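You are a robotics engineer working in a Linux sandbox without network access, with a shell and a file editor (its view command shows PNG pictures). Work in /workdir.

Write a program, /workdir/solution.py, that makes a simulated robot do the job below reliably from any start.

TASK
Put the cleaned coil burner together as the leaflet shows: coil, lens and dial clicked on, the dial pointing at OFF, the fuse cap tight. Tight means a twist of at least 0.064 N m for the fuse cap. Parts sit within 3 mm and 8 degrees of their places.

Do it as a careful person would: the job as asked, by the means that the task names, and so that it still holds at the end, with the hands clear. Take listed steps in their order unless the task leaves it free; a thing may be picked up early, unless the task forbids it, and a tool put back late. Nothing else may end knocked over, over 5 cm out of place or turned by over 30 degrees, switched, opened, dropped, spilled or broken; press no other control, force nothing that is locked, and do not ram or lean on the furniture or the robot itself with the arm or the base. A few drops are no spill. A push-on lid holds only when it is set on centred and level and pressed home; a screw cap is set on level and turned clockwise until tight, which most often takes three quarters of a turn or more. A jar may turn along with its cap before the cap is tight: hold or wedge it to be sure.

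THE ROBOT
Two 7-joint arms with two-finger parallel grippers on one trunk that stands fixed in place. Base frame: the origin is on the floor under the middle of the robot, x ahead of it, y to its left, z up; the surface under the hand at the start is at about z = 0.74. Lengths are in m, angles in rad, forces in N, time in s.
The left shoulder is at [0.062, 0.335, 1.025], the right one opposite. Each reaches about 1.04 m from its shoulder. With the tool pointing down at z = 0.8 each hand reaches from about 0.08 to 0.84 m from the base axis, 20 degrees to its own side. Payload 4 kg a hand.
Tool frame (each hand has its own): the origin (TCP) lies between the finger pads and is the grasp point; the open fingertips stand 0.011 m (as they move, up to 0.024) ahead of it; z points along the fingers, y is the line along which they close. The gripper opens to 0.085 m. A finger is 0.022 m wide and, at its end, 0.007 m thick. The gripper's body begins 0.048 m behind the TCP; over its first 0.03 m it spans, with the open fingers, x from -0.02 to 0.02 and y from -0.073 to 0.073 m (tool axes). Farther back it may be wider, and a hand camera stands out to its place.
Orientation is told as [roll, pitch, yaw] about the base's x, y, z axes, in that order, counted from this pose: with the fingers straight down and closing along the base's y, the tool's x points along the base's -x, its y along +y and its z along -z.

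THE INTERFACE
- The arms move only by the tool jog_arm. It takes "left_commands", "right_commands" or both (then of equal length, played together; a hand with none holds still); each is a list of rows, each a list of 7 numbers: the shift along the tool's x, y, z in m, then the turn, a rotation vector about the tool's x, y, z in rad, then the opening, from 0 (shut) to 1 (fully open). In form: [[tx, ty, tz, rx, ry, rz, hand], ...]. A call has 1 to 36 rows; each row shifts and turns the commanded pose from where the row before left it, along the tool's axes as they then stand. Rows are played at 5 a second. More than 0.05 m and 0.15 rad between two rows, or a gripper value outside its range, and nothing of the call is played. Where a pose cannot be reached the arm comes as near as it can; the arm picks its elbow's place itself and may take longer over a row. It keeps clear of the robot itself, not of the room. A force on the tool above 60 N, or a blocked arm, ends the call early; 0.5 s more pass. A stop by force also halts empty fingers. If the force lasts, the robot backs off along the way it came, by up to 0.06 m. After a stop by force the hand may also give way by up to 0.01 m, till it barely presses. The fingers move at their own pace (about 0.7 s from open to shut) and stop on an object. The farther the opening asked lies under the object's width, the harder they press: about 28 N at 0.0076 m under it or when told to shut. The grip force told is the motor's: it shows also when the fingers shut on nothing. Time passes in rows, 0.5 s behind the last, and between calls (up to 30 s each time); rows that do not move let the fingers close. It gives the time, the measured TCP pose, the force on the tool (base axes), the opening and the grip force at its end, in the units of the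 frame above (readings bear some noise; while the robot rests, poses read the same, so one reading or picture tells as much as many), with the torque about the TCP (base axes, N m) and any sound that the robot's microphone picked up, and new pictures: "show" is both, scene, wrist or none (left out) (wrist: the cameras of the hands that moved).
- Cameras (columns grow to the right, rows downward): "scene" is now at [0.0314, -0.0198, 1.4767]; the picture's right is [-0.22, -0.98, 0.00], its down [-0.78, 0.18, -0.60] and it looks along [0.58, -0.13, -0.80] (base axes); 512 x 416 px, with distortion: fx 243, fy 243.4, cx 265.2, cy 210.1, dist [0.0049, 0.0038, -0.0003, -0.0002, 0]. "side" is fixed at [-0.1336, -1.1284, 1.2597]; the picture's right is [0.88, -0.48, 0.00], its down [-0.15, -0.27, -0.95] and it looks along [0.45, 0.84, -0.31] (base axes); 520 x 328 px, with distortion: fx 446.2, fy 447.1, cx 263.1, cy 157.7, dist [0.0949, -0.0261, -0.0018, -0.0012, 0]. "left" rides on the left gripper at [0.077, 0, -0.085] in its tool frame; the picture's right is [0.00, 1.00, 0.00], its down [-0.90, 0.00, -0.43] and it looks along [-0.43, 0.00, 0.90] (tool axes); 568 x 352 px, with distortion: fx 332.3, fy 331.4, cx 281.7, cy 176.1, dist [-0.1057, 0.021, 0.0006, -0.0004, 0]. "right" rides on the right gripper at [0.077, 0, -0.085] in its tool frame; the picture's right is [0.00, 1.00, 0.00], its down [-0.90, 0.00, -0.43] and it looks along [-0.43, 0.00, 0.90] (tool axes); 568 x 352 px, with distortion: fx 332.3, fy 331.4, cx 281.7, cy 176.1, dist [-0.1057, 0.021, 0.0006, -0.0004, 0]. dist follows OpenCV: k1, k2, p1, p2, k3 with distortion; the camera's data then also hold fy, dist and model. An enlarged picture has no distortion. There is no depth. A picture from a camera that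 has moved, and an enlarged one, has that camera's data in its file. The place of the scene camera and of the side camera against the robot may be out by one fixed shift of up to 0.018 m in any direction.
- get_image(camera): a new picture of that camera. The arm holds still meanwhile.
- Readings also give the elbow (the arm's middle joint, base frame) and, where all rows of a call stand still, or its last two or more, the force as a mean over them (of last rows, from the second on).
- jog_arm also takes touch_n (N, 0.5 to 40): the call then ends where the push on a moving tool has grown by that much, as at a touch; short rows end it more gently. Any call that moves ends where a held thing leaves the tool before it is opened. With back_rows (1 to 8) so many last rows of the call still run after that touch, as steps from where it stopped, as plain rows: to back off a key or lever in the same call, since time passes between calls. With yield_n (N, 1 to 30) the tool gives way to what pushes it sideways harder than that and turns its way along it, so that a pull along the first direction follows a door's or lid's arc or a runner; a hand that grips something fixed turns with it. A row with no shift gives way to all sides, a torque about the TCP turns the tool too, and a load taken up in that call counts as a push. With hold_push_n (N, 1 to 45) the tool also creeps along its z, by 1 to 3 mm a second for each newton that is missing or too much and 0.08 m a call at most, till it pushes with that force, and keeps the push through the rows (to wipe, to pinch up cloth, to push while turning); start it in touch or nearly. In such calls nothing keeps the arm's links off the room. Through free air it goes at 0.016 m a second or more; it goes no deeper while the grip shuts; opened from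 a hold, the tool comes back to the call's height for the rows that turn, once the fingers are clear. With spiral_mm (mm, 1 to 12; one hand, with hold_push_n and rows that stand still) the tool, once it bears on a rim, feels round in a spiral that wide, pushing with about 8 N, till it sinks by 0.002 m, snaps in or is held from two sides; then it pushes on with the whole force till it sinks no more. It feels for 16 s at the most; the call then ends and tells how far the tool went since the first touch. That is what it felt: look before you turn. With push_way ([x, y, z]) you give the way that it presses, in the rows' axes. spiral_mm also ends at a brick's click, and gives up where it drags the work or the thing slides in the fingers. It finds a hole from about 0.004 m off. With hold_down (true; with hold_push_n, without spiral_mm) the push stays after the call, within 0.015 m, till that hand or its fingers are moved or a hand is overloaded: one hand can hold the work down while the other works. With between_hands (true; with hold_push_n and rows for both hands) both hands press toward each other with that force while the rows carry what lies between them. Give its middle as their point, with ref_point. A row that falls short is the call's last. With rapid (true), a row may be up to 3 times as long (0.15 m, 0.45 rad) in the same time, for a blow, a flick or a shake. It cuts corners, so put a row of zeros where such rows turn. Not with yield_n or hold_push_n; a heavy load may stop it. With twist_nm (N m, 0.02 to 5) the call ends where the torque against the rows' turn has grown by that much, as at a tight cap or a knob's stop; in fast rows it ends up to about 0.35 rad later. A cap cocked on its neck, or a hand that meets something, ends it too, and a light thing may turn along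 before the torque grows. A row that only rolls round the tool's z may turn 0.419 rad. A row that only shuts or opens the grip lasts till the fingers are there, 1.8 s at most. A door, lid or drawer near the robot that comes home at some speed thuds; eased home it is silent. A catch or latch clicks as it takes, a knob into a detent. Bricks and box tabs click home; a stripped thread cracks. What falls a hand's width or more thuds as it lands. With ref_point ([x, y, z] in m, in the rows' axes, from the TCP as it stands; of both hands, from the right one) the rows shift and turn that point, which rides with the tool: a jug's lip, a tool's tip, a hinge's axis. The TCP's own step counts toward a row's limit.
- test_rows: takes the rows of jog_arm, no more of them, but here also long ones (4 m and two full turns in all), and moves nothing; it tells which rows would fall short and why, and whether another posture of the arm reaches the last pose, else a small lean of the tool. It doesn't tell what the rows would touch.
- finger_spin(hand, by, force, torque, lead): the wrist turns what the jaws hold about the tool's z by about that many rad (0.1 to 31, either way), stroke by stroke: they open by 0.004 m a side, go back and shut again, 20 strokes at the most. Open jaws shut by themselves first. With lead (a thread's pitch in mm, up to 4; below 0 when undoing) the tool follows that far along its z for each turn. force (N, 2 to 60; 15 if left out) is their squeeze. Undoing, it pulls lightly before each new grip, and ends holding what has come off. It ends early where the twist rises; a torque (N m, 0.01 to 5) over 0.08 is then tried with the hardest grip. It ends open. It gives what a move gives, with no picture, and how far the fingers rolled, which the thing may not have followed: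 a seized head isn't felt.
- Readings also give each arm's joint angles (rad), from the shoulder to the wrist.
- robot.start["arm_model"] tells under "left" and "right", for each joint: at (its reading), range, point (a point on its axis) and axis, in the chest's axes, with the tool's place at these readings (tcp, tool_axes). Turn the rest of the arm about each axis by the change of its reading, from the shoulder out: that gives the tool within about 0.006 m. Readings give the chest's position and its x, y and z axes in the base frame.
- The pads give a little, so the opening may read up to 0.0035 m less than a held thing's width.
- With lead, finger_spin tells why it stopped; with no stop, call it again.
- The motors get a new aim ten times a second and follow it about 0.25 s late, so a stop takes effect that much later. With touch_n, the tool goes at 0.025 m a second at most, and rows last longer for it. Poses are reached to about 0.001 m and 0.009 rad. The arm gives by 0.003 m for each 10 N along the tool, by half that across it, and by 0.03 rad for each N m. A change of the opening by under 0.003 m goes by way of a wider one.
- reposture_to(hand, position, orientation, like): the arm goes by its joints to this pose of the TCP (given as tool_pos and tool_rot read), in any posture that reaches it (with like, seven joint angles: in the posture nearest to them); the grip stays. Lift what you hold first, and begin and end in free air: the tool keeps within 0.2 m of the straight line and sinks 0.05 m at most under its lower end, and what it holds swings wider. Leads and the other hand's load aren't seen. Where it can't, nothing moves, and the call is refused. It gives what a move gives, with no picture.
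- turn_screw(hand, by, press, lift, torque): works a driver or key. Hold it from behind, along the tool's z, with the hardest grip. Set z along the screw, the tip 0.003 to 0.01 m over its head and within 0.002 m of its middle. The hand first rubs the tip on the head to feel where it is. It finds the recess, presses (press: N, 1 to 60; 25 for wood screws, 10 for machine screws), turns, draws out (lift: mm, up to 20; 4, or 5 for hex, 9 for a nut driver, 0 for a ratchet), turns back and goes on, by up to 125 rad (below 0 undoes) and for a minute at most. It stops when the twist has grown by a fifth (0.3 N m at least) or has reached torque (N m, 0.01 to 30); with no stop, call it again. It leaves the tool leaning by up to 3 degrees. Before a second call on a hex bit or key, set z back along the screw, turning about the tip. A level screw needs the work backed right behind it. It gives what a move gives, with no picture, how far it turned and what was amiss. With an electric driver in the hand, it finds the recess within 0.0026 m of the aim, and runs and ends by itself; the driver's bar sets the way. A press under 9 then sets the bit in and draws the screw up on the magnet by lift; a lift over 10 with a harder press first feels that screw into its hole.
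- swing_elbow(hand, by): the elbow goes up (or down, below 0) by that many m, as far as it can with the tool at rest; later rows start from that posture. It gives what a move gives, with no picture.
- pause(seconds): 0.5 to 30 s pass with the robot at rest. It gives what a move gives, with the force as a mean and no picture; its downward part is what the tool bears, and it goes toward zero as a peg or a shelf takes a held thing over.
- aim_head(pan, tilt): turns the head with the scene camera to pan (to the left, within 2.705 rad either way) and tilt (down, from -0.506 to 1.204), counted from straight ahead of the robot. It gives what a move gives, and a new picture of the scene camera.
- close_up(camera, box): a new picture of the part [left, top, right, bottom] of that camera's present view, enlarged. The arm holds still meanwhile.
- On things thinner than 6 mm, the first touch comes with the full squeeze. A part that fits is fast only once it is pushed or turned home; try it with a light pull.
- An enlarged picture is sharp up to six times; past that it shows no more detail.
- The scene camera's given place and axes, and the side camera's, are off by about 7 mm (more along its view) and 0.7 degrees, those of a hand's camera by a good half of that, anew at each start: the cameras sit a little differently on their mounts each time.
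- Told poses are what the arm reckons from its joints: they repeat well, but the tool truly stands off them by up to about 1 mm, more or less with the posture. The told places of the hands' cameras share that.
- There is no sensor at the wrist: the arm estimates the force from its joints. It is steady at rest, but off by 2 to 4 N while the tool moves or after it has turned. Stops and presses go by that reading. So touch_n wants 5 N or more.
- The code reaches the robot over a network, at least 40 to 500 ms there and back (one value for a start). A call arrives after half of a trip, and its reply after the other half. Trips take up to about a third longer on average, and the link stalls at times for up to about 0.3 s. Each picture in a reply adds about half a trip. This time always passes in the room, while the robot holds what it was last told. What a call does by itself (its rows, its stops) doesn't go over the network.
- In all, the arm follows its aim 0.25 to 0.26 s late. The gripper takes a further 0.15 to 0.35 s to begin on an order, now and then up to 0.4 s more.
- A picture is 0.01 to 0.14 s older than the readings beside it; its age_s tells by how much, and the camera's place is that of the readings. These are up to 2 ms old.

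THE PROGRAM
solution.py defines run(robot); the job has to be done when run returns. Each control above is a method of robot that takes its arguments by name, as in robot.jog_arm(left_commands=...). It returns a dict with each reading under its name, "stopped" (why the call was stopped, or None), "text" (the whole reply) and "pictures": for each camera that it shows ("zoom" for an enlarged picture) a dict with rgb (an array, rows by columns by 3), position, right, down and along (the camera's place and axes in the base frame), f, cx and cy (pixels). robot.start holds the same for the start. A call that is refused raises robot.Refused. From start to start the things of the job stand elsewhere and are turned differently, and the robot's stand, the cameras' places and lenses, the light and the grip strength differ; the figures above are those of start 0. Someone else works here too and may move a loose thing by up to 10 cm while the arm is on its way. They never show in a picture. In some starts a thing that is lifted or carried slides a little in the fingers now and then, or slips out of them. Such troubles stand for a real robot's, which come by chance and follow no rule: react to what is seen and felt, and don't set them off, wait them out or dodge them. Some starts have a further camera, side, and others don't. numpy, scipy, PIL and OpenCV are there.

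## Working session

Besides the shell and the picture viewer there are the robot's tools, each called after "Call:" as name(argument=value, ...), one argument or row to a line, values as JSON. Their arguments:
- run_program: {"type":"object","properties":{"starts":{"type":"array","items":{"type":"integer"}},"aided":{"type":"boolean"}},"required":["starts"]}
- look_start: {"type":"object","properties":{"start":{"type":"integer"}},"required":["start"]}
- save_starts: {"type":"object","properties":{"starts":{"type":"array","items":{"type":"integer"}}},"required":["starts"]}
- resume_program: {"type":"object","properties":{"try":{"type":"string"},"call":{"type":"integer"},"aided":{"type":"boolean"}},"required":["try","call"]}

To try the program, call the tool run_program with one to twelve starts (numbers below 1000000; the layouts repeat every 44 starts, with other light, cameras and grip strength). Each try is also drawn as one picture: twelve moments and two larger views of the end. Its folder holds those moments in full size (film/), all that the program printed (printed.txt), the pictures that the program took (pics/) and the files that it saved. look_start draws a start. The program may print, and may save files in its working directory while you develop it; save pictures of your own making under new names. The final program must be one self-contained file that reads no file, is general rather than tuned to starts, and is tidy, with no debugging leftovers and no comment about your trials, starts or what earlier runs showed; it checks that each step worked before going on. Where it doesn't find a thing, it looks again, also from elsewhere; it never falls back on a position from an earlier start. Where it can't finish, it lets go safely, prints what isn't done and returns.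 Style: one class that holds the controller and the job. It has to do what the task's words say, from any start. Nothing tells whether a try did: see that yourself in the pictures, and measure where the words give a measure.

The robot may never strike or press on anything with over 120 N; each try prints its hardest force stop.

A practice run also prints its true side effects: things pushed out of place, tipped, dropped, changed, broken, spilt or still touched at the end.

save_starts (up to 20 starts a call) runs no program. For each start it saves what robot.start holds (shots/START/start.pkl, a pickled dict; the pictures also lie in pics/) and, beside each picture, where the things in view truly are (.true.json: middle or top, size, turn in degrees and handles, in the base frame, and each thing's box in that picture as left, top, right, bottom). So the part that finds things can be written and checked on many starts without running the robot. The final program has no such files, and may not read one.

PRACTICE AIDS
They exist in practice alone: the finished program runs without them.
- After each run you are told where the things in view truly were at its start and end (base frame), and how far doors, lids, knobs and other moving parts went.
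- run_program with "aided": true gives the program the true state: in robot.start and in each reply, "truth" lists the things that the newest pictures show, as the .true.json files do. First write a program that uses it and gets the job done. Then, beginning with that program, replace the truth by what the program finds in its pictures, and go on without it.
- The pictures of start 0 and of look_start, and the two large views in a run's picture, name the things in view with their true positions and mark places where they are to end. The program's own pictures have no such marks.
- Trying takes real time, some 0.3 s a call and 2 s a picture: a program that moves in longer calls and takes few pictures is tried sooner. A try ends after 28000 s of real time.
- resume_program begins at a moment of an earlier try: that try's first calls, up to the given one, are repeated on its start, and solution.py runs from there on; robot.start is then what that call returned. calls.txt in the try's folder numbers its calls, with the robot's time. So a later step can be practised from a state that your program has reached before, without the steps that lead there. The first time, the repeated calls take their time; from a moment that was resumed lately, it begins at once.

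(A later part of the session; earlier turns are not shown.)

Call:
run_program(
  starts=[64,65,66,67,68,70,72,73],
  aided=true,
)

```text
start 64: the program ran to its end; ended at 983 s after 492 calls; force stops 0; side effects: none; picture: runs/024_start64/film.png
truly, at the start (base frame, m): drip bowl middle [0.309, 0.332, 0.759], turned 71.0 degrees; trim ring middle [0.495, 0.315, 0.755], turned -90.0 degrees; fuse middle [0.281, -0.031, 0.766], turned -90.0 degrees; crumb tray middle [0.321, -0.14, 0.762], turned -67.0 degrees; heating coil middle [0.521, -0.111, 0.76], turned 38.0 degrees; heat dial middle [0.227, 0.086, 0.756], turned -166.0 degrees; lamp lens middle [0.208, 0.15, 0.747], turned 103.0 degrees; fuse cap middle [0.339, -0.01, 0.763], turned 92.0 degrees; sesame tin middle [0.506, -0.26, 0.759], turned -82.0 degrees; coil burner middle [0.452, 0.104, 0.784], turned -90.0 degrees; starch packet middle [0.421, -0.303, 0.758], turned -85.0 degrees; white cruet middle [0.616, 0.319, 0.778], turned -50.0 degrees; mirin flask middle [0.341, -0.305, 0.756], turned -94.0 degrees; green teacup middle [0.624, 0.239, 0.773], turned -90.0 degrees; yellow shaker middle [0.611, 0.389, 0.766], turned -90.0 degrees; bamboo board middle [0.401, 0.104, 0.752], turned -90.0 degrees
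truly, at the end (base frame, m): drip bowl middle [0.476, 0.104, 0.787], turned 48.0 degrees; trim ring middle [0.475, 0.104, 0.805], turned -123.0 degrees; fuse middle [0.375, 0.05, 0.816], turned -69.0 degrees; crumb tray middle [0.475, 0.071, 0.773], turned -90.0 degrees; heating coil middle [0.474, 0.103, 0.808], turned -91.0 degrees; heat dial middle [0.375, 0.104, 0.811], turned -90.0 degrees; lamp lens middle [0.375, 0.158, 0.808], turned -6.0 degrees; fuse cap middle [0.375, 0.05, 0.823], turned 114.0 degrees; mirin flask middle [0.341, -0.305, 0.756], turned -94.0 degrees; starch packet middle [0.421, -0.303, 0.758], turned -85.0 degrees; brown carton left wall middle [0.366, -0.475, 0.748], turned to 2.0 degrees (shut 90.0, open 0.0); tamari flask middle [0.266, -0.305, 0.756], turned -87.0 degrees; brown carton left bottom flap middle [0.286, -0.475, 0.748], turned to 0.0 degrees (shut 90.0, open 0.0); brown carton left top flap middle [0.446, -0.475, 0.748], turned to 0.0 degrees (shut 90.0, open 0.0); ginger tin middle [0.511, -0.34, 0.76], turned -102.0 degrees; brown carton middle [0.366, -0.505, 0.742], turned -90.0 degrees
truly, parts that move: brown carton left wall turns from 90 (shut) to 0 (open) degrees: 2 at the start, 2 to 2 on the way, 2 at the end; brown carton left bottom flap turns from 90 (shut) to 0 (open) degrees: 0 at the start, 0 to 0 on the way, 0 at the end; brown carton left top flap turns from 90 (shut) to 0 (open) degrees: 0 at the start, 0 to 0 on the way, 0 at the end
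The drip bowl: slipped on purpose.
The trim ring: slipped on purpose.
The heating coil: slipped on purpose.
The crumb tray: slipped on purpose.
The lamp lens: it does not sit right in the fingers.
The burner is assembled.

start 65: the program ran to its end; ended at 627 s after 343 calls; force stops 0; side effects: none; picture: runs/024_start65/film.png
truly, at the start (base frame, m): drip bowl middle [0.266, 0.193, 0.759], turned 83.0 degrees; trim ring middle [0.433, 0.139, 0.755], turned 85.0 degrees; fuse middle [0.281, -0.181, 0.766], turned -90.0 degrees; crumb tray middle [0.352, -0.226, 0.762], turned 105.0 degrees; heating coil middle [0.522, -0.289, 0.76], turned -136.0 degrees; heat dial middle [0.314, -0.054, 0.76], turned 17.0 degrees; lamp lens middle [0.288, 0.059, 0.757], turned 138.0 degrees; fuse cap middle [0.244, -0.104, 0.763], turned 11.0 degrees; white cruet middle [0.616, 0.169, 0.778], turned -50.0 degrees; green teacup middle [0.624, 0.089, 0.773], turned -90.0 degrees; yellow shaker middle [0.611, 0.239, 0.766], turned -90.0 degrees; coil burner middle [0.452, -0.046, 0.784], turned -90.0 degrees; bamboo board middle [0.401, -0.046, 0.752], turned -90.0 degrees; burner leaflet middle [0.776, -0.121, 0.873], turned -90.0 degrees; sesame tin middle [0.506, -0.41, 0.759], turned -82.0 degrees; blue napkin middle [0.544, 0.404, 0.761], its own corners [[0.491, 0.518, 0.741], [0.535, 0.414, 0.741], [0.585, 0.308, 0.741], [0.589, 0.46, 0.742]], 21% lying open
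truly, at the end (base frame, m): drip bowl middle [0.476, -0.047, 0.787], turned 81.0 degrees; trim ring middle [0.475, -0.045, 0.805], turned 72.0 degrees; fuse middle [0.374, -0.1, 0.816], turned -90.0 degrees; crumb tray middle [0.476, -0.079, 0.773], turned -90.0 degrees; heating coil middle [0.473, -0.047, 0.808], turned -90.0 degrees; heat dial middle [0.374, -0.045, 0.811], turned -91.0 degrees; lamp lens middle [0.375, 0.009, 0.808], turned 139.0 degrees; fuse cap middle [0.374, -0.099, 0.823], turned -4.0 degrees; mirin flask middle [0.341, -0.455, 0.756], turned -94.0 degrees; starch packet middle [0.421, -0.453, 0.758], turned -85.0 degrees; dinner tray middle [0.344, 0.434, 0.749], turned -90.0 degrees; tamari flask middle [0.266, -0.455, 0.756], turned -87.0 degrees; sesame tin middle [0.506, -0.41, 0.759], turned -82.0 degrees; blue napkin middle [0.544, 0.404, 0.761], its own corners [[0.491, 0.518, 0.741], [0.535, 0.414, 0.741], [0.585, 0.308, 0.741], [0.589, 0.46, 0.742]], 21% lying open; ginger tin middle [0.511, -0.49, 0.76], turned -102.0 degrees; brown carton left wall middle [0.366, -0.625, 0.748], turned to 2.0 degrees (shut 90.0, open 0.0)
truly, parts that move: brown carton left wall turns from 90 (shut) to 0 (open) degrees: 2 at the start, 2 to 2 on the way, 2 at the end
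The drip bowl: slipped on purpose.
The trim ring: slipped on purpose.
The heating coil: stopped in row 6 (right hand): the held thing left the tool; the commanded pose is now the measured one.
The crumb tray: slipped on purpose.
The burner is assembled.

start 66: the program ran to its end; ended at 540 s after 254 calls; force stops 0; side effects: none; picture: runs/024_start66/film.png
truly, at the start (base frame, m): drip bowl middle [0.335, 0.129, 0.759], turned -90.0 degrees; trim ring middle [0.521, 0.154, 0.755], turned -90.0 degrees; fuse middle [0.331, -0.181, 0.766], turned -90.0 degrees; crumb tray middle [0.301, -0.303, 0.762], turned 120.0 degrees; heating coil middle [0.565, -0.211, 0.76], turned -96.0 degrees; heat dial middle [0.35, -0.024, 0.76], turned 18.0 degrees; lamp lens middle [0.263, 0.026, 0.747], turned 57.0 degrees; fuse cap middle [0.289, -0.118, 0.763], turned -172.0 degrees; sesame tin middle [0.556, -0.41, 0.759], turned -82.0 degrees; coil burner middle [0.502, -0.046, 0.784], turned -90.0 degrees; starch packet middle [0.471, -0.453, 0.758], turned -85.0 degrees; mirin flask middle [0.391, -0.455, 0.756], turned -94.0 degrees; bamboo board middle [0.451, -0.046, 0.752], turned -90.0 degrees; ginger tin middle [0.561, -0.49, 0.76], turned -102.0 degrees; tamari flask middle [0.316, -0.455, 0.756], turned -87.0 degrees; green teacup middle [0.674, 0.089, 0.773], turned -90.0 degrees
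truly, at the end (base frame, m): drip bowl middle [0.526, -0.047, 0.787], turned -96.0 degrees; trim ring middle [0.526, -0.046, 0.805], turned -158.0 degrees; fuse middle [0.331, -0.181, 0.766], turned -90.0 degrees; crumb tray middle [0.301, -0.303, 0.762], turned 120.0 degrees; heating coil middle [0.547, -0.142, 0.794], turned -91.0 degrees; heat dial middle [0.35, -0.024, 0.76], turned 18.0 degrees; lamp lens middle [0.263, 0.026, 0.747], turned 57.0 degrees; fuse cap middle [0.289, -0.118, 0.763], turned -172.0 degrees; mirin flask middle [0.391, -0.455, 0.756], turned -94.0 degrees; tamari flask middle [0.316, -0.455, 0.756], turned -87.0 degrees; dinner tray middle [0.394, 0.434, 0.749], turned -90.0 degrees; starch packet middle [0.471, -0.453, 0.758], turned -85.0 degrees; sesame tin middle [0.556, -0.41, 0.759], turned -82.0 degrees; ginger tin middle [0.561, -0.49, 0.76], turned -102.0 degrees; blue napkin middle [0.594, 0.404, 0.761], its own corners [[0.541, 0.518, 0.741], [0.585, 0.414, 0.741], [0.635, 0.308, 0.741], [0.639, 0.46, 0.742]], 21% lying open; brown carton left bottom flap middle [0.336, -0.625, 0.748], turned to 0.0 degrees (shut 90.0, open 0.0)
truly, parts that move: brown carton left bottom flap turns from 90 (shut) to 0 (open) degrees: 0 at the start, 0 to 0 on the way, 0 at the end
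The drip bowl: it no longer lies where it was seen.
The drip bowl: slipped on purpose.
The trim ring: stopped in row 5 (left hand): the held thing left the tool; the commanded pose is now the measured one.
The heating coil: slipped on purpose.
Stopped: the heating coil is nowhere to be seen.
Not fitted: heating coil, crumb tray, heat dial, lamp lens, fuse, fuse cap.

start 67: the program ran to its end; ended at 446 s after 246 calls; force stops 0; side effects: none; picture: runs/024_start67/film.png
truly, at the start (base frame, m): drip bowl middle [0.339, 0.233, 0.759], turned -58.0 degrees; trim ring middle [0.521, 0.204, 0.755], turned -90.0 degrees; fuse middle [0.331, -0.131, 0.766], turned -90.0 degrees; crumb tray middle [0.412, -0.252, 0.762], turned 120.0 degrees; heating coil middle [0.562, -0.226, 0.76], turned 149.0 degrees; heat dial middle [0.328, 0.018, 0.76], turned 67.0 degrees; lamp lens middle [0.351, 0.104, 0.757], turned 92.0 degrees; fuse cap middle [0.267, -0.026, 0.753], turned -166.0 degrees; sesame tin middle [0.556, -0.36, 0.759], turned -82.0 degrees; white cruet middle [0.666, 0.219, 0.778], turned -50.0 degrees; yellow shaker middle [0.661, 0.289, 0.766], turned -90.0 degrees; coil burner middle [0.502, 0.004, 0.784], turned -90.0 degrees; starch packet middle [0.471, -0.403, 0.758], turned -85.0 degrees; green teacup middle [0.674, 0.139, 0.773], turned -90.0 degrees; mirin flask middle [0.391, -0.405, 0.756], turned -94.0 degrees; bamboo board middle [0.451, 0.004, 0.752], turned -90.0 degrees
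truly, at the end (base frame, m): drip bowl middle [0.526, 0.004, 0.787], turned -70.0 degrees; trim ring middle [0.526, 0.005, 0.805], turned -110.0 degrees; fuse middle [0.331, -0.131, 0.766], turned -90.0 degrees; crumb tray middle [0.412, -0.252, 0.762], turned 120.0 degrees; heating coil middle [0.537, -0.096, 0.781], turned -148.0 degrees; heat dial middle [0.328, 0.018, 0.76], turned 67.0 degrees; lamp lens middle [0.351, 0.104, 0.757], turned 92.0 degrees; fuse cap middle [0.267, -0.026, 0.753], turned -166.0 degrees; mirin flask middle [0.391, -0.405, 0.756], turned -94.0 degrees; tamari flask middle [0.316, -0.405, 0.756], turned -87.0 degrees; starch packet middle [0.471, -0.403, 0.758], turned -85.0 degrees; dinner tray middle [0.394, 0.484, 0.749], turned -90.0 degrees; sesame tin middle [0.556, -0.36, 0.759], turned -82.0 degrees; ginger tin middle [0.561, -0.44, 0.76], turned -102.0 degrees; brown carton left bottom flap middle [0.336, -0.575, 0.748], turned to 0.0 degrees (shut 90.0, open 0.0); brown carton left wall middle [0.416, -0.575, 0.748], turned to 2.0 degrees (shut 90.0, open 0.0)
truly, parts that move: brown carton left bottom flap turns from 90 (shut) to 0 (open) degrees: 0 at the start, 0 to 0 on the way, 0 at the end; brown carton left wall turns from 90 (shut) to 0 (open) degrees: 2 at the start, 2 to 2 on the way, 2 at the end
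The drip bowl: slipped on purpose.
The trim ring: slipped on purpose.
The heating coil: slipped on purpose.
Stopped: the heating coil is nowhere to be seen.
Not fitted: heating coil, crumb tray, heat dial, lamp lens, fuse, fuse cap.

start 68: the program ran to its end; ended at 843 s after 393 calls; force stops 0; side effects: none; picture: runs/024_start68/film.png
truly, at the start (base frame, m): drip bowl middle [0.284, 0.317, 0.759], turned 132.0 degrees; trim ring middle [0.471, 0.304, 0.755], turned -90.0 degrees; fuse middle [0.281, -0.031, 0.766], turned -90.0 degrees; crumb tray middle [0.277, -0.166, 0.762], turned -100.0 degrees; heating coil middle [0.482, -0.072, 0.76], turned -42.0 degrees; heat dial middle [0.214, 0.151, 0.75], turned 98.0 degrees; lamp lens middle [0.287, 0.207, 0.757], turned 77.0 degrees; fuse cap middle [0.305, 0.013, 0.763], turned -146.0 degrees; coil burner middle [0.452, 0.104, 0.784], turned -90.0 degrees; yellow shaker middle [0.611, 0.389, 0.766], turned -90.0 degrees; white cruet middle [0.616, 0.319, 0.778], turned -50.0 degrees; bamboo board middle [0.401, 0.104, 0.752], turned -90.0 degrees; blue napkin middle [0.544, 0.554, 0.761], its own corners [[0.491, 0.668, 0.741], [0.535, 0.564, 0.741], [0.585, 0.458, 0.741], [0.589, 0.61, 0.742]], 21% lying open; green teacup middle [0.624, 0.239, 0.773], turned -90.0 degrees; dinner tray middle [0.344, 0.584, 0.749], turned -90.0 degrees; sesame tin middle [0.506, -0.26, 0.759], turned -82.0 degrees
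truly, at the end (base frame, m): drip bowl middle [0.475, 0.105, 0.787], turned 97.0 degrees; trim ring middle [0.475, 0.105, 0.805], turned -124.0 degrees; crumb tray middle [0.476, 0.071, 0.773], turned -90.0 degrees; heating coil middle [0.474, 0.103, 0.808], turned -90.0 degrees; heat dial middle [0.375, 0.104, 0.811], turned -90.0 degrees; lamp lens middle [0.375, 0.158, 0.808], turned 77.0 degrees; fuse cap middle [0.375, 0.05, 0.823], turned -124.0 degrees; mirin flask middle [0.341, -0.305, 0.756], turned -94.0 degrees; starch packet middle [0.421, -0.303, 0.758], turned -85.0 degrees; brown carton left wall middle [0.366, -0.475, 0.748], turned to 2.0 degrees (shut 90.0, open 0.0); tamari flask middle [0.266, -0.305, 0.756], turned -87.0 degrees; brown carton left bottom flap middle [0.286, -0.475, 0.748], turned to 0.0 degrees (shut 90.0, open 0.0); brown carton left top flap middle [0.446, -0.475, 0.748], turned to 0.0 degrees (shut 90.0, open 0.0); ginger tin middle [0.511, -0.34, 0.76], turned -102.0 degrees; brown carton middle [0.366, -0.505, 0.742], turned -90.0 degrees; brown carton front bottom flap middle [0.282, -0.505, 0.742], turned to 0.0 degrees (shut 90.0, open 0.0)
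truly, parts that move: brown carton left wall turns from 90 (shut) to 0 (open) degrees: 2 at the start, 2 to 2 on the way, 2 at the end; brown carton left bottom flap turns from 90 (shut) to 0 (open) degrees: 0 at the start, 0 to 0 on the way, 0 at the end; brown carton left top flap turns from 90 (shut) to 0 (open) degrees: 0 at the start, 0 to 0 on the way, 0 at the end; brown carton front bottom flap turns from 90 (shut) to 0 (open) degrees: 0 at the start, 0 to 0 on the way, 0 at the end
The drip bowl: slipped on purpose.
The trim ring: slipped on purpose.
The heating coil: slipped on purpose.
The crumb tray: slipped on purpose.
The crumb tray: stopped in row 10 (right hand): the held thing left the tool; the commanded pose is now the measured one.
The burner is assembled.

start 70: the program ran to its end; ended at 719 s after 353 calls; force stops 0; side effects: none; picture: runs/024_start70/film.png
truly, at the start (base frame, m): drip bowl middle [0.406, 0.204, 0.759], turned -90.0 degrees; trim ring middle [0.571, 0.204, 0.755], turned -90.0 degrees; fuse middle [0.381, -0.131, 0.766], turned -90.0 degrees; crumb tray middle [0.451, -0.261, 0.762], turned 83.0 degrees; heating coil middle [0.582, -0.171, 0.76], turned -126.0 degrees; heat dial middle [0.313, 0.01, 0.75], turned 165.0 degrees; lamp lens middle [0.354, 0.108, 0.757], turned -18.0 degrees; fuse cap middle [0.315, -0.105, 0.753], turned 121.0 degrees; coil burner middle [0.552, 0.004, 0.784], turned -90.0 degrees; white cruet middle [0.716, 0.219, 0.778], turned -50.0 degrees; yellow shaker middle [0.711, 0.289, 0.766], turned -90.0 degrees; green teacup middle [0.724, 0.139, 0.773], turned -90.0 degrees; bamboo board middle [0.501, 0.004, 0.752], turned -90.0 degrees; dinner tray middle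 [0.444, 0.484, 0.749], turned -90.0 degrees; blue napkin middle [0.644, 0.454, 0.761], its own corners [[0.591, 0.568, 0.741], [0.635, 0.464, 0.741], [0.685, 0.358, 0.741], [0.689, 0.51, 0.742]], 21% lying open; mirin flask middle [0.441, -0.405, 0.756], turned -94.0 degrees
truly, at the end (base frame, m): drip bowl middle [0.576, 0.003, 0.787], turned -97.0 degrees; trim ring middle [0.576, 0.003, 0.805], turned -98.0 degrees; fuse middle [0.475, -0.05, 0.816], turned -89.0 degrees; crumb tray middle [0.577, -0.03, 0.773], turned -90.0 degrees; heating coil middle [0.574, 0.003, 0.808], turned -90.0 degrees; heat dial middle [0.475, 0.004, 0.811], turned -90.0 degrees; lamp lens middle [0.475, 0.058, 0.808], turned -16.0 degrees; fuse cap middle [0.475, -0.05, 0.823], turned 117.0 degrees; tamari flask middle [0.366, -0.405, 0.756], turned -87.0 degrees; mirin flask middle [0.441, -0.405, 0.756], turned -94.0 degrees; dinner tray middle [0.444, 0.484, 0.749], turned -90.0 degrees; starch packet middle [0.521, -0.403, 0.758], turned -85.0 degrees; brown carton left bottom flap middle [0.386, -0.575, 0.748], turned to 0.0 degrees (shut 90.0, open 0.0); brown carton left wall middle [0.466, -0.575, 0.748], turned to 2.0 degrees (shut 90.0, open 0.0); sesame tin middle [0.606, -0.36, 0.759], turned -82.0 degrees; brown carton front bottom flap middle [0.382, -0.605, 0.742], turned to 0.0 degrees (shut 90.0, open 0.0)
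truly, parts that move: brown carton left bottom flap turns from 90 (shut) to 0 (open) degrees: 0 at the start, 0 to 0 on the way, 0 at the end; brown carton left wall turns from 90 (shut) to 0 (open) degrees: 2 at the start, 2 to 2 on the way, 2 at the end; brown carton front bottom flap turns from 90 (shut) to 0 (open) degrees: 0 at the start, 0 to 0 on the way, 0 at the end; brown carton left top flap turns from 90 (shut) to 0 (open) degrees: 0 at the start, 0 to 0 on the way, 0 at the end
The drip bowl: slipped on purpose.
The trim ring: slipped on purpose.
The heating coil: slipped on purpose.
The crumb tray: slipped on purpose.
The burner is assembled.

start 72: the program ran to its end; ended at 601 s after 359 calls; force stops 0; side effects: none; picture: runs/024_start72/film.png
truly, at the start (base frame, m): drip bowl middle [0.363, 0.265, 0.759], turned 169.0 degrees; trim ring middle [0.552, 0.231, 0.755], turned -3.0 degrees; fuse middle [0.381, -0.081, 0.766], turned -90.0 degrees; crumb tray middle [0.472, -0.125, 0.762], turned -92.0 degrees; heating coil middle [0.603, -0.189, 0.76], turned -111.0 degrees; heat dial middle [0.327, 0.099, 0.756], turned 19.0 degrees; lamp lens middle [0.392, 0.156, 0.757], turned 13.0 degrees; fuse cap middle [0.359, -0.03, 0.763], turned -145.0 degrees; coil burner middle [0.552, 0.054, 0.784], turned -90.0 degrees; bamboo board middle [0.501, 0.054, 0.752], turned -90.0 degrees; mirin flask middle [0.441, -0.355, 0.756], turned -94.0 degrees; tamari flask middle [0.366, -0.355, 0.756], turned -87.0 degrees; starch packet middle [0.521, -0.353, 0.758], turned -85.0 degrees; sesame tin middle [0.606, -0.31, 0.759], turned -82.0 degrees; ginger tin middle [0.611, -0.39, 0.76], turned -102.0 degrees
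truly, at the end (base frame, m): drip bowl middle [0.577, 0.053, 0.787], turned 147.0 degrees; trim ring middle [0.575, 0.055, 0.805], turned -26.0 degrees; fuse middle [0.475, 0.0, 0.816], turned -104.0 degrees; crumb tray middle [0.575, 0.02, 0.773], turned -90.0 degrees; heating coil middle [0.574, 0.053, 0.808], turned -91.0 degrees; heat dial middle [0.475, 0.054, 0.811], turned -90.0 degrees; lamp lens middle [0.475, 0.108, 0.808], turned 23.0 degrees; fuse cap middle [0.475, 0.0, 0.823], turned -151.0 degrees; tamari flask middle [0.366, -0.355, 0.756], turned -87.0 degrees; mirin flask middle [0.441, -0.355, 0.756], turned -94.0 degrees; starch packet middle [0.521, -0.353, 0.758], turned -85.0 degrees; brown carton left bottom flap middle [0.386, -0.525, 0.748], turned to 0.0 degrees (shut 90.0, open 0.0); dinner tray middle [0.444, 0.534, 0.749], turned -90.0 degrees; brown carton left wall middle [0.466, -0.525, 0.748], turned to 2.0 degrees (shut 90.0, open 0.0); brown carton front bottom flap middle [0.382, -0.555, 0.742], turned to 0.0 degrees (shut 90.0, open 0.0); brown carton middle [0.466, -0.555, 0.742], turned -90.0 degrees
truly, parts that move: brown carton left bottom flap turns from 90 (shut) to 0 (open) degrees: 0 at the start, 0 to 0 on the way, 0 at the end; brown carton left wall turns from 90 (shut) to 0 (open) degrees: 2 at the start, 2 to 2 on the way, 2 at the end; brown carton front bottom flap turns from 90 (shut) to 0 (open) degrees: 0 at the start, 0 to 0 on the way, 0 at the end
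The heat dial: slipped on purpose.
The lamp lens: slipped on purpose.
The fuse: slipped on purpose.
The fuse cap: slipped on purpose.
The burner is assembled.

start 73: the program ran to its end; ended at 829 s after 457 calls; force stops 0; side effects: none; picture: runs/024_start73/film.png
truly, at the start (base frame, m): drip bowl middle [0.354, 0.352, 0.759], turned 79.0 degrees; trim ring middle [0.523, 0.285, 0.755], turned 95.0 degrees; fuse middle [0.331, -0.031, 0.766], turned -90.0 degrees; crumb tray middle [0.406, -0.128, 0.762], turned -90.0 degrees; heating coil middle [0.55, -0.163, 0.76], turned 6.0 degrees; heat dial middle [0.287, 0.109, 0.76], turned 117.0 degrees; lamp lens middle [0.322, 0.2, 0.757], turned -171.0 degrees; fuse cap middle [0.287, -0.006, 0.763], turned 23.0 degrees; coil burner middle [0.502, 0.104, 0.784], turned -90.0 degrees; bamboo board middle [0.451, 0.104, 0.752], turned -90.0 degrees; white cruet middle [0.666, 0.319, 0.778], turned -50.0 degrees; yellow shaker middle [0.661, 0.389, 0.766], turned -90.0 degrees; mirin flask middle [0.391, -0.305, 0.756], turned -94.0 degrees; tamari flask middle [0.316, -0.305, 0.756], turned -87.0 degrees; green teacup middle [0.674, 0.239, 0.773], turned -90.0 degrees; starch packet middle [0.471, -0.303, 0.758], turned -85.0 degrees
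truly, at the end (base frame, m): drip bowl middle [0.526, 0.103, 0.787], turned 56.0 degrees; trim ring middle [0.525, 0.104, 0.805], turned 71.0 degrees; crumb tray middle [0.526, 0.071, 0.773], turned -90.0 degrees; heating coil middle [0.524, 0.103, 0.808], turned -90.0 degrees; heat dial middle [0.425, 0.104, 0.811], turned -90.0 degrees; lamp lens middle [0.425, 0.158, 0.808], turned -165.0 degrees; fuse cap middle [0.425, 0.05, 0.823], turned 54.0 degrees; mirin flask middle [0.391, -0.305, 0.756], turned -94.0 degrees; tamari flask middle [0.316, -0.305, 0.756], turned -87.0 degrees; brown carton left bottom flap middle [0.336, -0.475, 0.748], turned to 0.0 degrees (shut 90.0, open 0.0); starch packet middle [0.471, -0.303, 0.758], turned -85.0 degrees; brown carton left wall middle [0.416, -0.475, 0.748], turned to 2.0 degrees (shut 90.0, open 0.0); brown carton front bottom flap middle [0.332, -0.505, 0.742], turned to 0.0 degrees (shut 90.0, open 0.0); brown carton middle [0.416, -0.505, 0.742], turned -90.0 degrees; brown carton left top flap middle [0.496, -0.475, 0.748], turned to 0.0 degrees (shut 90.0, open 0.0); ginger tin middle [0.561, -0.34, 0.76], turned -102.0 degrees
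truly, parts that move: brown carton left bottom flap turns from 90 (shut) to 0 (open) degrees: 0 at the start, 0 to 0 on the way, 0 at the end; brown carton left wall turns from 90 (shut) to 0 (open) degrees: 2 at the start, 2 to 2 on the way, 2 at the end; brown carton front bottom flap turns from 90 (shut) to 0 (open) degrees: 0 at the start, 0 to 0 on the way, 0 at the end; brown carton left top flap turns from 90 (shut) to 0 (open) degrees: 0 at the start, 0 to 0 on the way, 0 at the end
The heat dial: slipped on purpose.
The heat dial: stopped in row 1 (right hand): the held thing left the tool; the commanded pose is now the measured one.
The lamp lens: slipped on purpose.
The fuse: slipped on purpose.
The fuse cap: slipped on purpose.
The burner is assembled.
```

```bash
cd /workdir && ls runs | tail -30 && wc -l src/*.py && cat src/a_geom.py src/b_parts.py
```

```text
019_start9
020_start10
021_start14
021_start15
021_start16
021_start17
021_start18
021_start19
021_start47
021_start55
022_start20
022_start21
022_start22
022_start23
022_start24
022_start25
022_start26
022_start27
022_start28
022_start29
022_start30
023_start25
024_start64
024_start65
024_start66
024_start67
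024_start68
024_start70
024_start72
024_start73
  173 src/a_geom.py
  190 src/b_parts.py
  334 src/c_vision.py
  184 src/c_zarm.py
  322 src/d_robot.py
  441 src/e_job.py
 1644 total
"""Assembles the coil burner in the leaflet's order with a two-armed robot.

Everything is located by matching measured outline models to the cameras'
pictures. Poses are 4 x 4 matrices; shapes are written in mm, the rest in m.
"""
from contextlib import suppress
from itertools import product
from types import SimpleNamespace

import cv2
import numpy as np
from scipy.spatial.transform import Rotation

MM = 0.001
DEG = np.pi / 180
X, Y, Z = np.eye(3)


# ---------------------------------------------------------------- geometry

def unit(v):
    return v / (np.linalg.norm(v, axis=-1, keepdims=True) + 1e-12)


def dot(a, b):
    return np.sum(a * b, axis=-1)


def wrap(angle):
    return (angle + np.pi) % (2 * np.pi) - np.pi


def frame(rotation=np.eye(3), origin=(0, 0, 0)):
    pose = np.eye(4)
    pose[:3, :3], pose[:3, 3] = rotation, origin
    return pose


def shift(vector):
    return frame(origin=vector)


def turn(vector):
    return frame(Rotation.from_rotvec(vector).as_matrix())


def inverse(pose):
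    return frame(pose[:3, :3].T, -pose[:3, :3].T @ pose[:3, 3])


def carry(pose, points):
    return np.asarray(points) @ pose[:3, :3].T + pose[:3, 3]


def nudged(pose, change):
    """The pose shifted by change[:3] and turned about its origin by change[3:]."""
    return frame(turn(change[3:])[:3, :3] @ pose[:3, :3], pose[:3, 3] + change[:3])


def change_between(start, end):
    spin = Rotation.from_matrix(end[:3, :3] @ start[:3, :3].T).as_rotvec()
    return np.r_[end[:3, 3] - start[:3, 3], spin]


def heading(pose):
    return np.arctan2(pose[1, 0], pose[0, 0])


def tilt(pose):
    return np.arccos(np.clip(pose[2, 2], -1, 1))


def tilted_to(pose, angle, pivot):
    """The pose turned the shortest way about one of its own points until its tilt is the angle."""
    axis = unit(np.cross(pose[:3, 2], Z) + 1e-9 * X)
    return nudged(pose @ shift(pivot), np.r_[0, 0, 0, axis * (tilt(pose) - angle)]) @ shift(-pivot)


def bearing(angle):
    return np.stack([np.cos(angle), np.sin(angle), np.zeros_like(angle)], axis=-1)


def around(count):
    return np.arange(count) * 2 * np.pi / count


# ---------------------------------------------------------- outline models
#
# A model is an array of edge samples. Each holds its point, its direction
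# (anticlockwise round its own face), the normals of its own and of the
# neighbouring face, the way the colour differs on its inside, the radius by
# which the edge is rounded, and whether it counts only as a silhouette.

ANY, BRIGHT, DARK, RED, COOL = 0 * X, X, -X, Y, -Z


def samples(point, along, face, neighbour, cue=ANY, rounding=0.0, silhouette=False):
    columns = [point * MM, along, face, neighbour, cue]
    columns = [np.broadcast_to(c, point.shape) for c in columns]
    extra = np.tile([rounding * MM, silhouette], (len(point), 1))
    return np.hstack(columns + [extra])


def circle(radius, centre, cue=ANY, hole=False):
    """The outer edge of a level face, or the edge of a hole in it."""
    out = bearing(around(int(24 + 1.5 * radius)))
    along = np.cross(Z, out) * (-1 if hole else 1)
    return samples(np.add(centre, radius * out), along, Z, Z, cue)


def seam(radius, z):
    """A line round the side of an upright cylinder."""
    out = bearing(around(48))
    return samples(radius * out + z * Z, np.cross(Z, out), out, out)


def cylinder(radius, low, high, cue=ANY, top=None, foot=None):
    """The silhouette of an upright cylinder; top and foot are the roundings of those of its ends that show."""
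    angle, half, out = around(40), np.pi / 40, bearing(around(48))
    edges = [samples(radius * bearing(angle) + z * Z, Z, bearing(angle - half), bearing(angle + half), cue, 0, True)
             for z in np.linspace(low, high, 9)[1:-1]]
    for z, face, rounding in ((high, Z, top), (low, -Z, foot)):
        if rounding is not None:
            edges.append(samples((radius - rounding) * out + z * Z - rounding * face,
                                 np.cross(face, out), face, out, cue, rounding, True))
    return np.vstack(edges)


def line(start, end, face=Z, neighbour=None, cue=ANY, rounding=0.0, silhouette=False, pitch=3.0):
    span = np.subtract(end, start, dtype=float)
    count = max(3, int(np.linalg.norm(span) / pitch))
    points = start + np.linspace(0, 1, count + 2)[1:-1, None] * span
    return samples(points, unit(span), face, face if neighbour is None else neighbour,
                   cue, rounding, silhouette)


def rectangle(x0, x1, y0, y1, z, cue=ANY, pitch=3.0):
    corners = [(x0, y0, z), (x1, y0, z), (x1, y1, z), (x0, y1, z)]
    return np.vstack([line(corners[i - 1], corners[i], cue=cue, pitch=pitch) for i in range(4)])


def block(x0, x1, y0, y1, low, high, cue=ANY, rounding=0.0, pitch=3.0):
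    """The top and upright edges of a rounded block, where they are its silhouette."""
    r = rounding
    corners = np.array([(x0 + r, y0 + r, 0), (x1 - r, y0 + r, 0), (x1 - r, y1 - r, 0), (x0 + r, y1 - r, 0)])
    sides = [-X, -Y, X, Y]
    top = corners + (high - r) * Z
    edges = []
    for i in range(4):
        edges.append(line(top[i - 1], top[i], Z, sides[i], cue, r, True, pitch))
        edges.append(line(corners[i - 1] + low * Z, top[i - 1], sides[i - 1], sides[i], cue, r, True, pitch))
    return np.vstack(edges)


def tube(path, radius, cue=ANY):
    along = unit(np.gradient(path, axis=0))
    return np.vstack([samples(path, way * along, Z, -Z, cue, radius, True) for way in (1, -1)])


def uncued(model):
    """The model for places where its background may be as dark or bright as itself."""
    plain = model.copy()
    plain[:, 12:15] = ANY
    return plain


def placed(model, pose):
    moved = model.copy()
    moved[:, :12] = (model[:, :12].reshape(-1, 3) @ pose[:3, :3].T).reshape(-1, 12)
    moved[:, :3] += pose[:3, 3]
    return moved


# ------------------------------------------------------ the things' shapes
#
# Each thing's origin lies in its underside, and its axes are the burner's when
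# it is in place: x from the controls to the back, y to the left.

def lettering():
    """Straight strokes and round letters of LO, HI, OFF, HOT and FUSE."""
    strokes = [(-78.2, -71.6, -21.95, -20.4), (-78.2, -71.6, -26.15, -24.6), (-78.2, -71.6, -28.8, -27.2),
               (-78.25, -71.7, 29.3, 30.85), (-78.25, -77.1, 25.9, 30.85), (-99.55, -94.4, 0.2, 1.4),
               (-99.55, -94.4, -4.3, -3.1), (-95.4, -94.4, -2.4, 1.4), (-95.4, -94.4, -7.0, -3.1),
               (-96.55, -91.75, 59.95, 61.15), (-96.55, -91.75, 56.95, 58.1), (-92.7, -91.75, 47.0, 51.15),
               (-96.05, -92.05, -47.75, -46.75), (-92.8, -92.05, -49.7, -46.75),
               (-96.05, -92.05, -58.75, -57.85), (-92.75, -92.05, -60.9, -57.85), (-96.1, -95.35, -61.0, -57.85)]
    rounds = [(-75.0, 22.1, 3.4), (-97.0, 4.7, 2.65), (-94.15, 53.85, 2.45)]
    return np.vstack([rectangle(*stroke, 50.25, BRIGHT) for stroke in strokes]
                     + [circle(r, (x, y, 50.25), BRIGHT) for x, y, r in rounds])


def housing():
    top = block(-104, 104, -80, 80, 40, 50.2, DARK, 4.9, pitch=5)
    return top[top[:, 5] == 0]


def spiral():
    turns = np.linspace(0.06, 1.98, 110)
    path = bearing(2 * np.pi * turns - np.pi / 2) * (33.85 + 9 * turns)[:, None] + 14.4 * Z
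    return tube(path, 3.35, DARK)


def disc(radius, z, at=(0, 0), inner=0):
    """Points that cover a level disc or band."""
    radii = np.linspace(inner, radius, int((radius - inner) / 4) + 2)
    return np.vstack([r * bearing(around(int(1.6 * r) + 1)) + [*at, z] for r in radii]) * MM


def sheet(x0, x1, y0, y1, z):
    """Points that cover a level rectangle."""
    xs, ys = (np.linspace(a, b, int((b - a) / 4) + 2) for a, b in ((x0, x1), (y0, y1)))
    return np.array([(x, y, z) for x in xs for y in ys]) * MM


def band(radius, *heights):
    """Points round the side of an upright cylinder."""
    return np.vstack([radius * bearing(around(10)) + z * Z for z in heights]) * MM


def thing(name, model, tint, patch, top, **more):
    """Describes a thing by its edges, its tint, a patch that shows the tint, and its upper side.

    sketch, fitted: the edges to search by, and those seen in place.
    headings: how many to try in a search. bore: radii within and beyond the hole in its underside.
    mark: points on its red pointer.
    """
    model = np.vstack(model)
    body = np.vstack([top * [1, 1, share] for share in (1, 0.5, 0)])
    middle = (body.min(axis=0) + body.max(axis=0)) / 2
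    traits = dict(sketch=model, fitted=model, headings=1, rolls=False, bore=None, mark=None)
    return SimpleNamespace(name=name, model=model, tint=tint, patch=patch, body=body, middle=middle,
                           size=np.linalg.norm(body - middle, axis=1).max(), height=body[:, 2].max(),
                           **{**traits, **more})


def end_over_end(height):
    return shift(Z * height) @ turn(X * np.pi)


WELL, SHAFT, LAMP, HOLDER = (24, 0), (-77, 0), (-77, 54), (-77, -54)
DECK = sheet(-104, 104, -80, 80, 50)
PEDESTAL = circle(17.95, (*WELL, 48.2), BRIGHT)
BULB = circle(5.05, (*LAMP, 56.95), BRIGHT)
ELEMENT = np.vstack([spiral(), rectangle(-9.8, 9.8, -14.8, 14.8, 17, BRIGHT, 1.2)])
HANDLE = block(-19.9, 19.9, -9.9, 9.9, 0, 23.8, ANY, 1.6, pitch=1.5)
KNOB = np.vstack([cylinder(16.05, 0, 19.35, ANY, 0.8, 0.7), circle(15.85, 18.8 * Z, BRIGHT)])
KNOB_FOOT = placed(np.vstack([circle(16, -0.6 * Z), circle(3.25, -1.1 * Z, DARK)]), end_over_end(0))
POINTER = rectangle(-15.45, -1.95, -1.2, 1.2, 19.7, RED, 1)
FUSE_END = np.vstack([cylinder(3.18, 26.6, 31.6, ANY, 0.35), cylinder(2.9, 15, 26.6),
                      circle(2.6, 32 * Z), seam(3.1, 26.2)])

BURNER = thing("burner",
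               [housing(), lettering(), PEDESTAL, BULB, circle(3.0, (*SHAFT, 61.9), BRIGHT),
                circle(3.7, (*HOLDER, 66.45), DARK)],
               "grey", sheet(-100, 100, -76, 76, 50)[::37],
               np.vstack([DECK[np.linalg.norm(DECK[:, :2] / MM - WELL, axis=1) > 57], disc(59, 56, WELL, 57),
                          disc(3, 63, SHAFT), disc(5, 59, LAMP), disc(7, 68, HOLDER)]),
               sketch=np.vstack([rectangle(-103, 103, -79, 79, 49, DARK, 6), PEDESTAL, BULB]), headings=60)
BOWL = thing("drip bowl",
             [circle(55.55, 18 * Z), circle(52.4, 18 * Z), circle(25, 19.1 * Z), circle(21, 19.1 * Z)],
             "grey", disc(48, 18, inner=30)[::9], disc(55.5, 19, inner=21))
RING = thing("trim ring", [circle(70.1, 11 * Z), circle(60.9, 11 * Z)],
             "grey", disc(67, 11, inner=64)[::5], disc(73, 11, inner=61))
COIL = thing("heating coil", [uncued(ELEMENT)], "grey", np.vstack([spiral()[:110:4, :3], sheet(-6, 6, -8, 11, 17)]),
             np.vstack([disc(55, 18, inner=31), sheet(-10, 10, -15, 15, 17)]), headings=24, sketch=ELEMENT)
TRAY = thing("crumb tray",
             [rectangle(-34.65, 34.65, 10.2, 123.4, 8.2), rectangle(-32.55, 32.55, 12.55, 121.6, 8.2, pitch=6), HANDLE],
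             "grey", sheet(-28, 28, 18, 116, 8)[::11],
             np.vstack([sheet(-35, 35, 10, 124, 9), sheet(-20, 20, -10, 10, 24)]), headings=60, fitted=HANDLE,
             sketch=np.vstack([rectangle(-34, 34, 11, 123, 8, pitch=4), rectangle(-19, 19, -9, 9, 23, DARK, 2.5)]))
DIAL = thing("heat dial", [uncued(KNOB), KNOB_FOOT, POINTER],
             "grey", np.vstack([disc(12, 19, inner=6), band(14, 3, 12)]), disc(16, 19.5),
             sketch=KNOB, rolls=True, mark=sheet(-13, -4, -0.6, 0.6, 19.7))
LENS = thing("lamp lens", [cylinder(8.45, 0, 14.45, RED, 1.9, 0)], "red", band(5, 4, 8, 12),
             disc(8.5, 14.5), rolls=True, bore=(4.3, 6.5))
FUSE = thing("fuse", [FUSE_END, placed(FUSE_END, end_over_end(32 * MM))],
             "pale", band(1.2, 0.5, 8, 12, 16, 20, 24, 31.5), disc(3.2, 32), rolls=True, fitted=FUSE_END,
             sketch=np.vstack([cylinder(3, 3, 17, BRIGHT), cylinder(3, 15, 29, BRIGHT),
                               seam(3, 6)[::3], seam(3, 26)[::3],
                               cylinder(3.1, 0, 32, ANY, 0.3, 0.3)[::3], circle(2.8, 32 * Z)[::3]]))
STAND = thing("fuse stand", [FUSE_END, circle(11.05, 14 * Z), circle(4.75, 14 * Z, DARK)],
              "grey", band(1.2, 31.5), disc(11, 14))
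CAP = thing("fuse cap", [cylinder(11.6, 0, 26.9, COOL, 2.3, 0)], "blue", np.vstack([disc(6, 25), band(10, 1, 9, 17)]),
            disc(11.6, 27), rolls=True, bore=(6.3, 9.2))


def guises(part):
    """What a part may look like: the fuse is found in its stand, or bare."""
    return (STAND, FUSE) if part is FUSE else (part,)


def resting_poses(part, askew):
    """The ways a part may lie with its middle over the origin; askew adds those leaning on an edge."""
    poses = [turn(Z * angle) for angle in around(part.headings)]
    if askew:
        poses += [turn(bearing(way) * lean) @ pose
                  for pose in poses for way in around(8) for lean in ((0.5,) if part.rolls else (0.22, 0.45))]
    if part.rolls:
        poses += [turn(bearing(way / 2) * np.pi / 2) for way in around(16)]
    return [shift(-np.r_[carry(pose, part.middle)[:2], lowest(part, pose)]) @ pose for pose in poses]


def apart(part, pose, other):
    return np.linalg.norm(carry(pose, part.middle) - carry(other, part.middle))


def lowest(part, pose):
    return carry(pose, part.body)[:, 2].min()


def upright(pose):
    return tilt(pose) < 50 * DEG


def same_way_up(part, pose, other):
    agreement = dot(pose[:3, 2], other[:3, 2])
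    return (abs(agreement) if part is FUSE else agreement) > 0.9


# -------------------------------------------------------------- the gripper

FULL_OPENING = 0.085
DOWNWARD = frame(np.diag([-1.0, 1.0, -1.0]))
CAMERA_MOUNT = frame(Rotation.from_matrix([[0.0015, -0.9027, -0.4303], [1, 0.0013, 0.0007],
                                           [0, -0.4303, 0.9027]]).as_matrix(), (0.0768, 0, -0.0845))
HAND_BOXES = np.array([[(-20, -73, -80), (20, 73, -48)], [(-42, -46, -330), (42, 46, -80)],
                       [(45, -25, -120), (103, 25, -70)]]) * MM


def tip_reach(opening):
    """How far the fingertips stand ahead of the TCP; they swing on 57 mm links."""
    return np.sqrt(0.057 ** 2 - (opening / 2 - 0.0059) ** 2) - 0.0327


def finger_model(opening):
    edges = [((11, 6.55, -3.65), (11, 0.5, -3.65), DARK, 0.6), ((6, 0, 0), (-6, 0, 0), DARK, 1),
             ((-11, 0, -6), (-11, 0, -35), DARK, 1.5), ((11, 6.55, -36), (11, 6.55, -6), ANY, 1.5),
             ((11, 1.5, -36), (11, 1.5, -6), ANY, 1.5), ((11, 2, -37.55), (11, 6.5, -37.55), ANY, 0.5),
             ((7, 10.5, -6.6), (7, 8.3, -6.6), DARK, 0.5), ((7, 13.45, -30), (7, 13.45, -20), DARK, 1)]
    fingers = []
    for side in (1, -1):
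        lines = [line(*np.multiply([a, b], [1, side, 1])[::side], unit(X - Z), None, cue, pitch=pitch)
                 for a, b, cue, pitch in edges]
        fingers.append(placed(np.vstack(lines), shift([0, side * (opening / 2 + 0.08 * MM), tip_reach(opening)])))
    return np.vstack(fingers)


def finger_boxes(opening):
    """Pads, their backings and the knuckles, as opposite corners in the tool frame."""
    one = np.array([[(-11, 0, -38), (11, 6.6, 0)], [(-7, 0, -38), (7, 13.5, -6.6)],
                    [(-14, 3, -60), (14, 30, -37)]]) * MM + [0, opening / 2, tip_reach(opening)]
    return np.sort(np.concatenate([one, one * [1, -1, 1]]), axis=1)


def hand_pose(point, yaw, pitch=0.0):
    """The tool over a point; its camera looks along yaw, and more level as pitch falls."""
    return shift(point) @ turn(Z * yaw) @ turn(Y * pitch) @ DOWNWARD


def hand_yaw(pose):
    return np.arctan2(-pose[0, 1], pose[1, 1])
```

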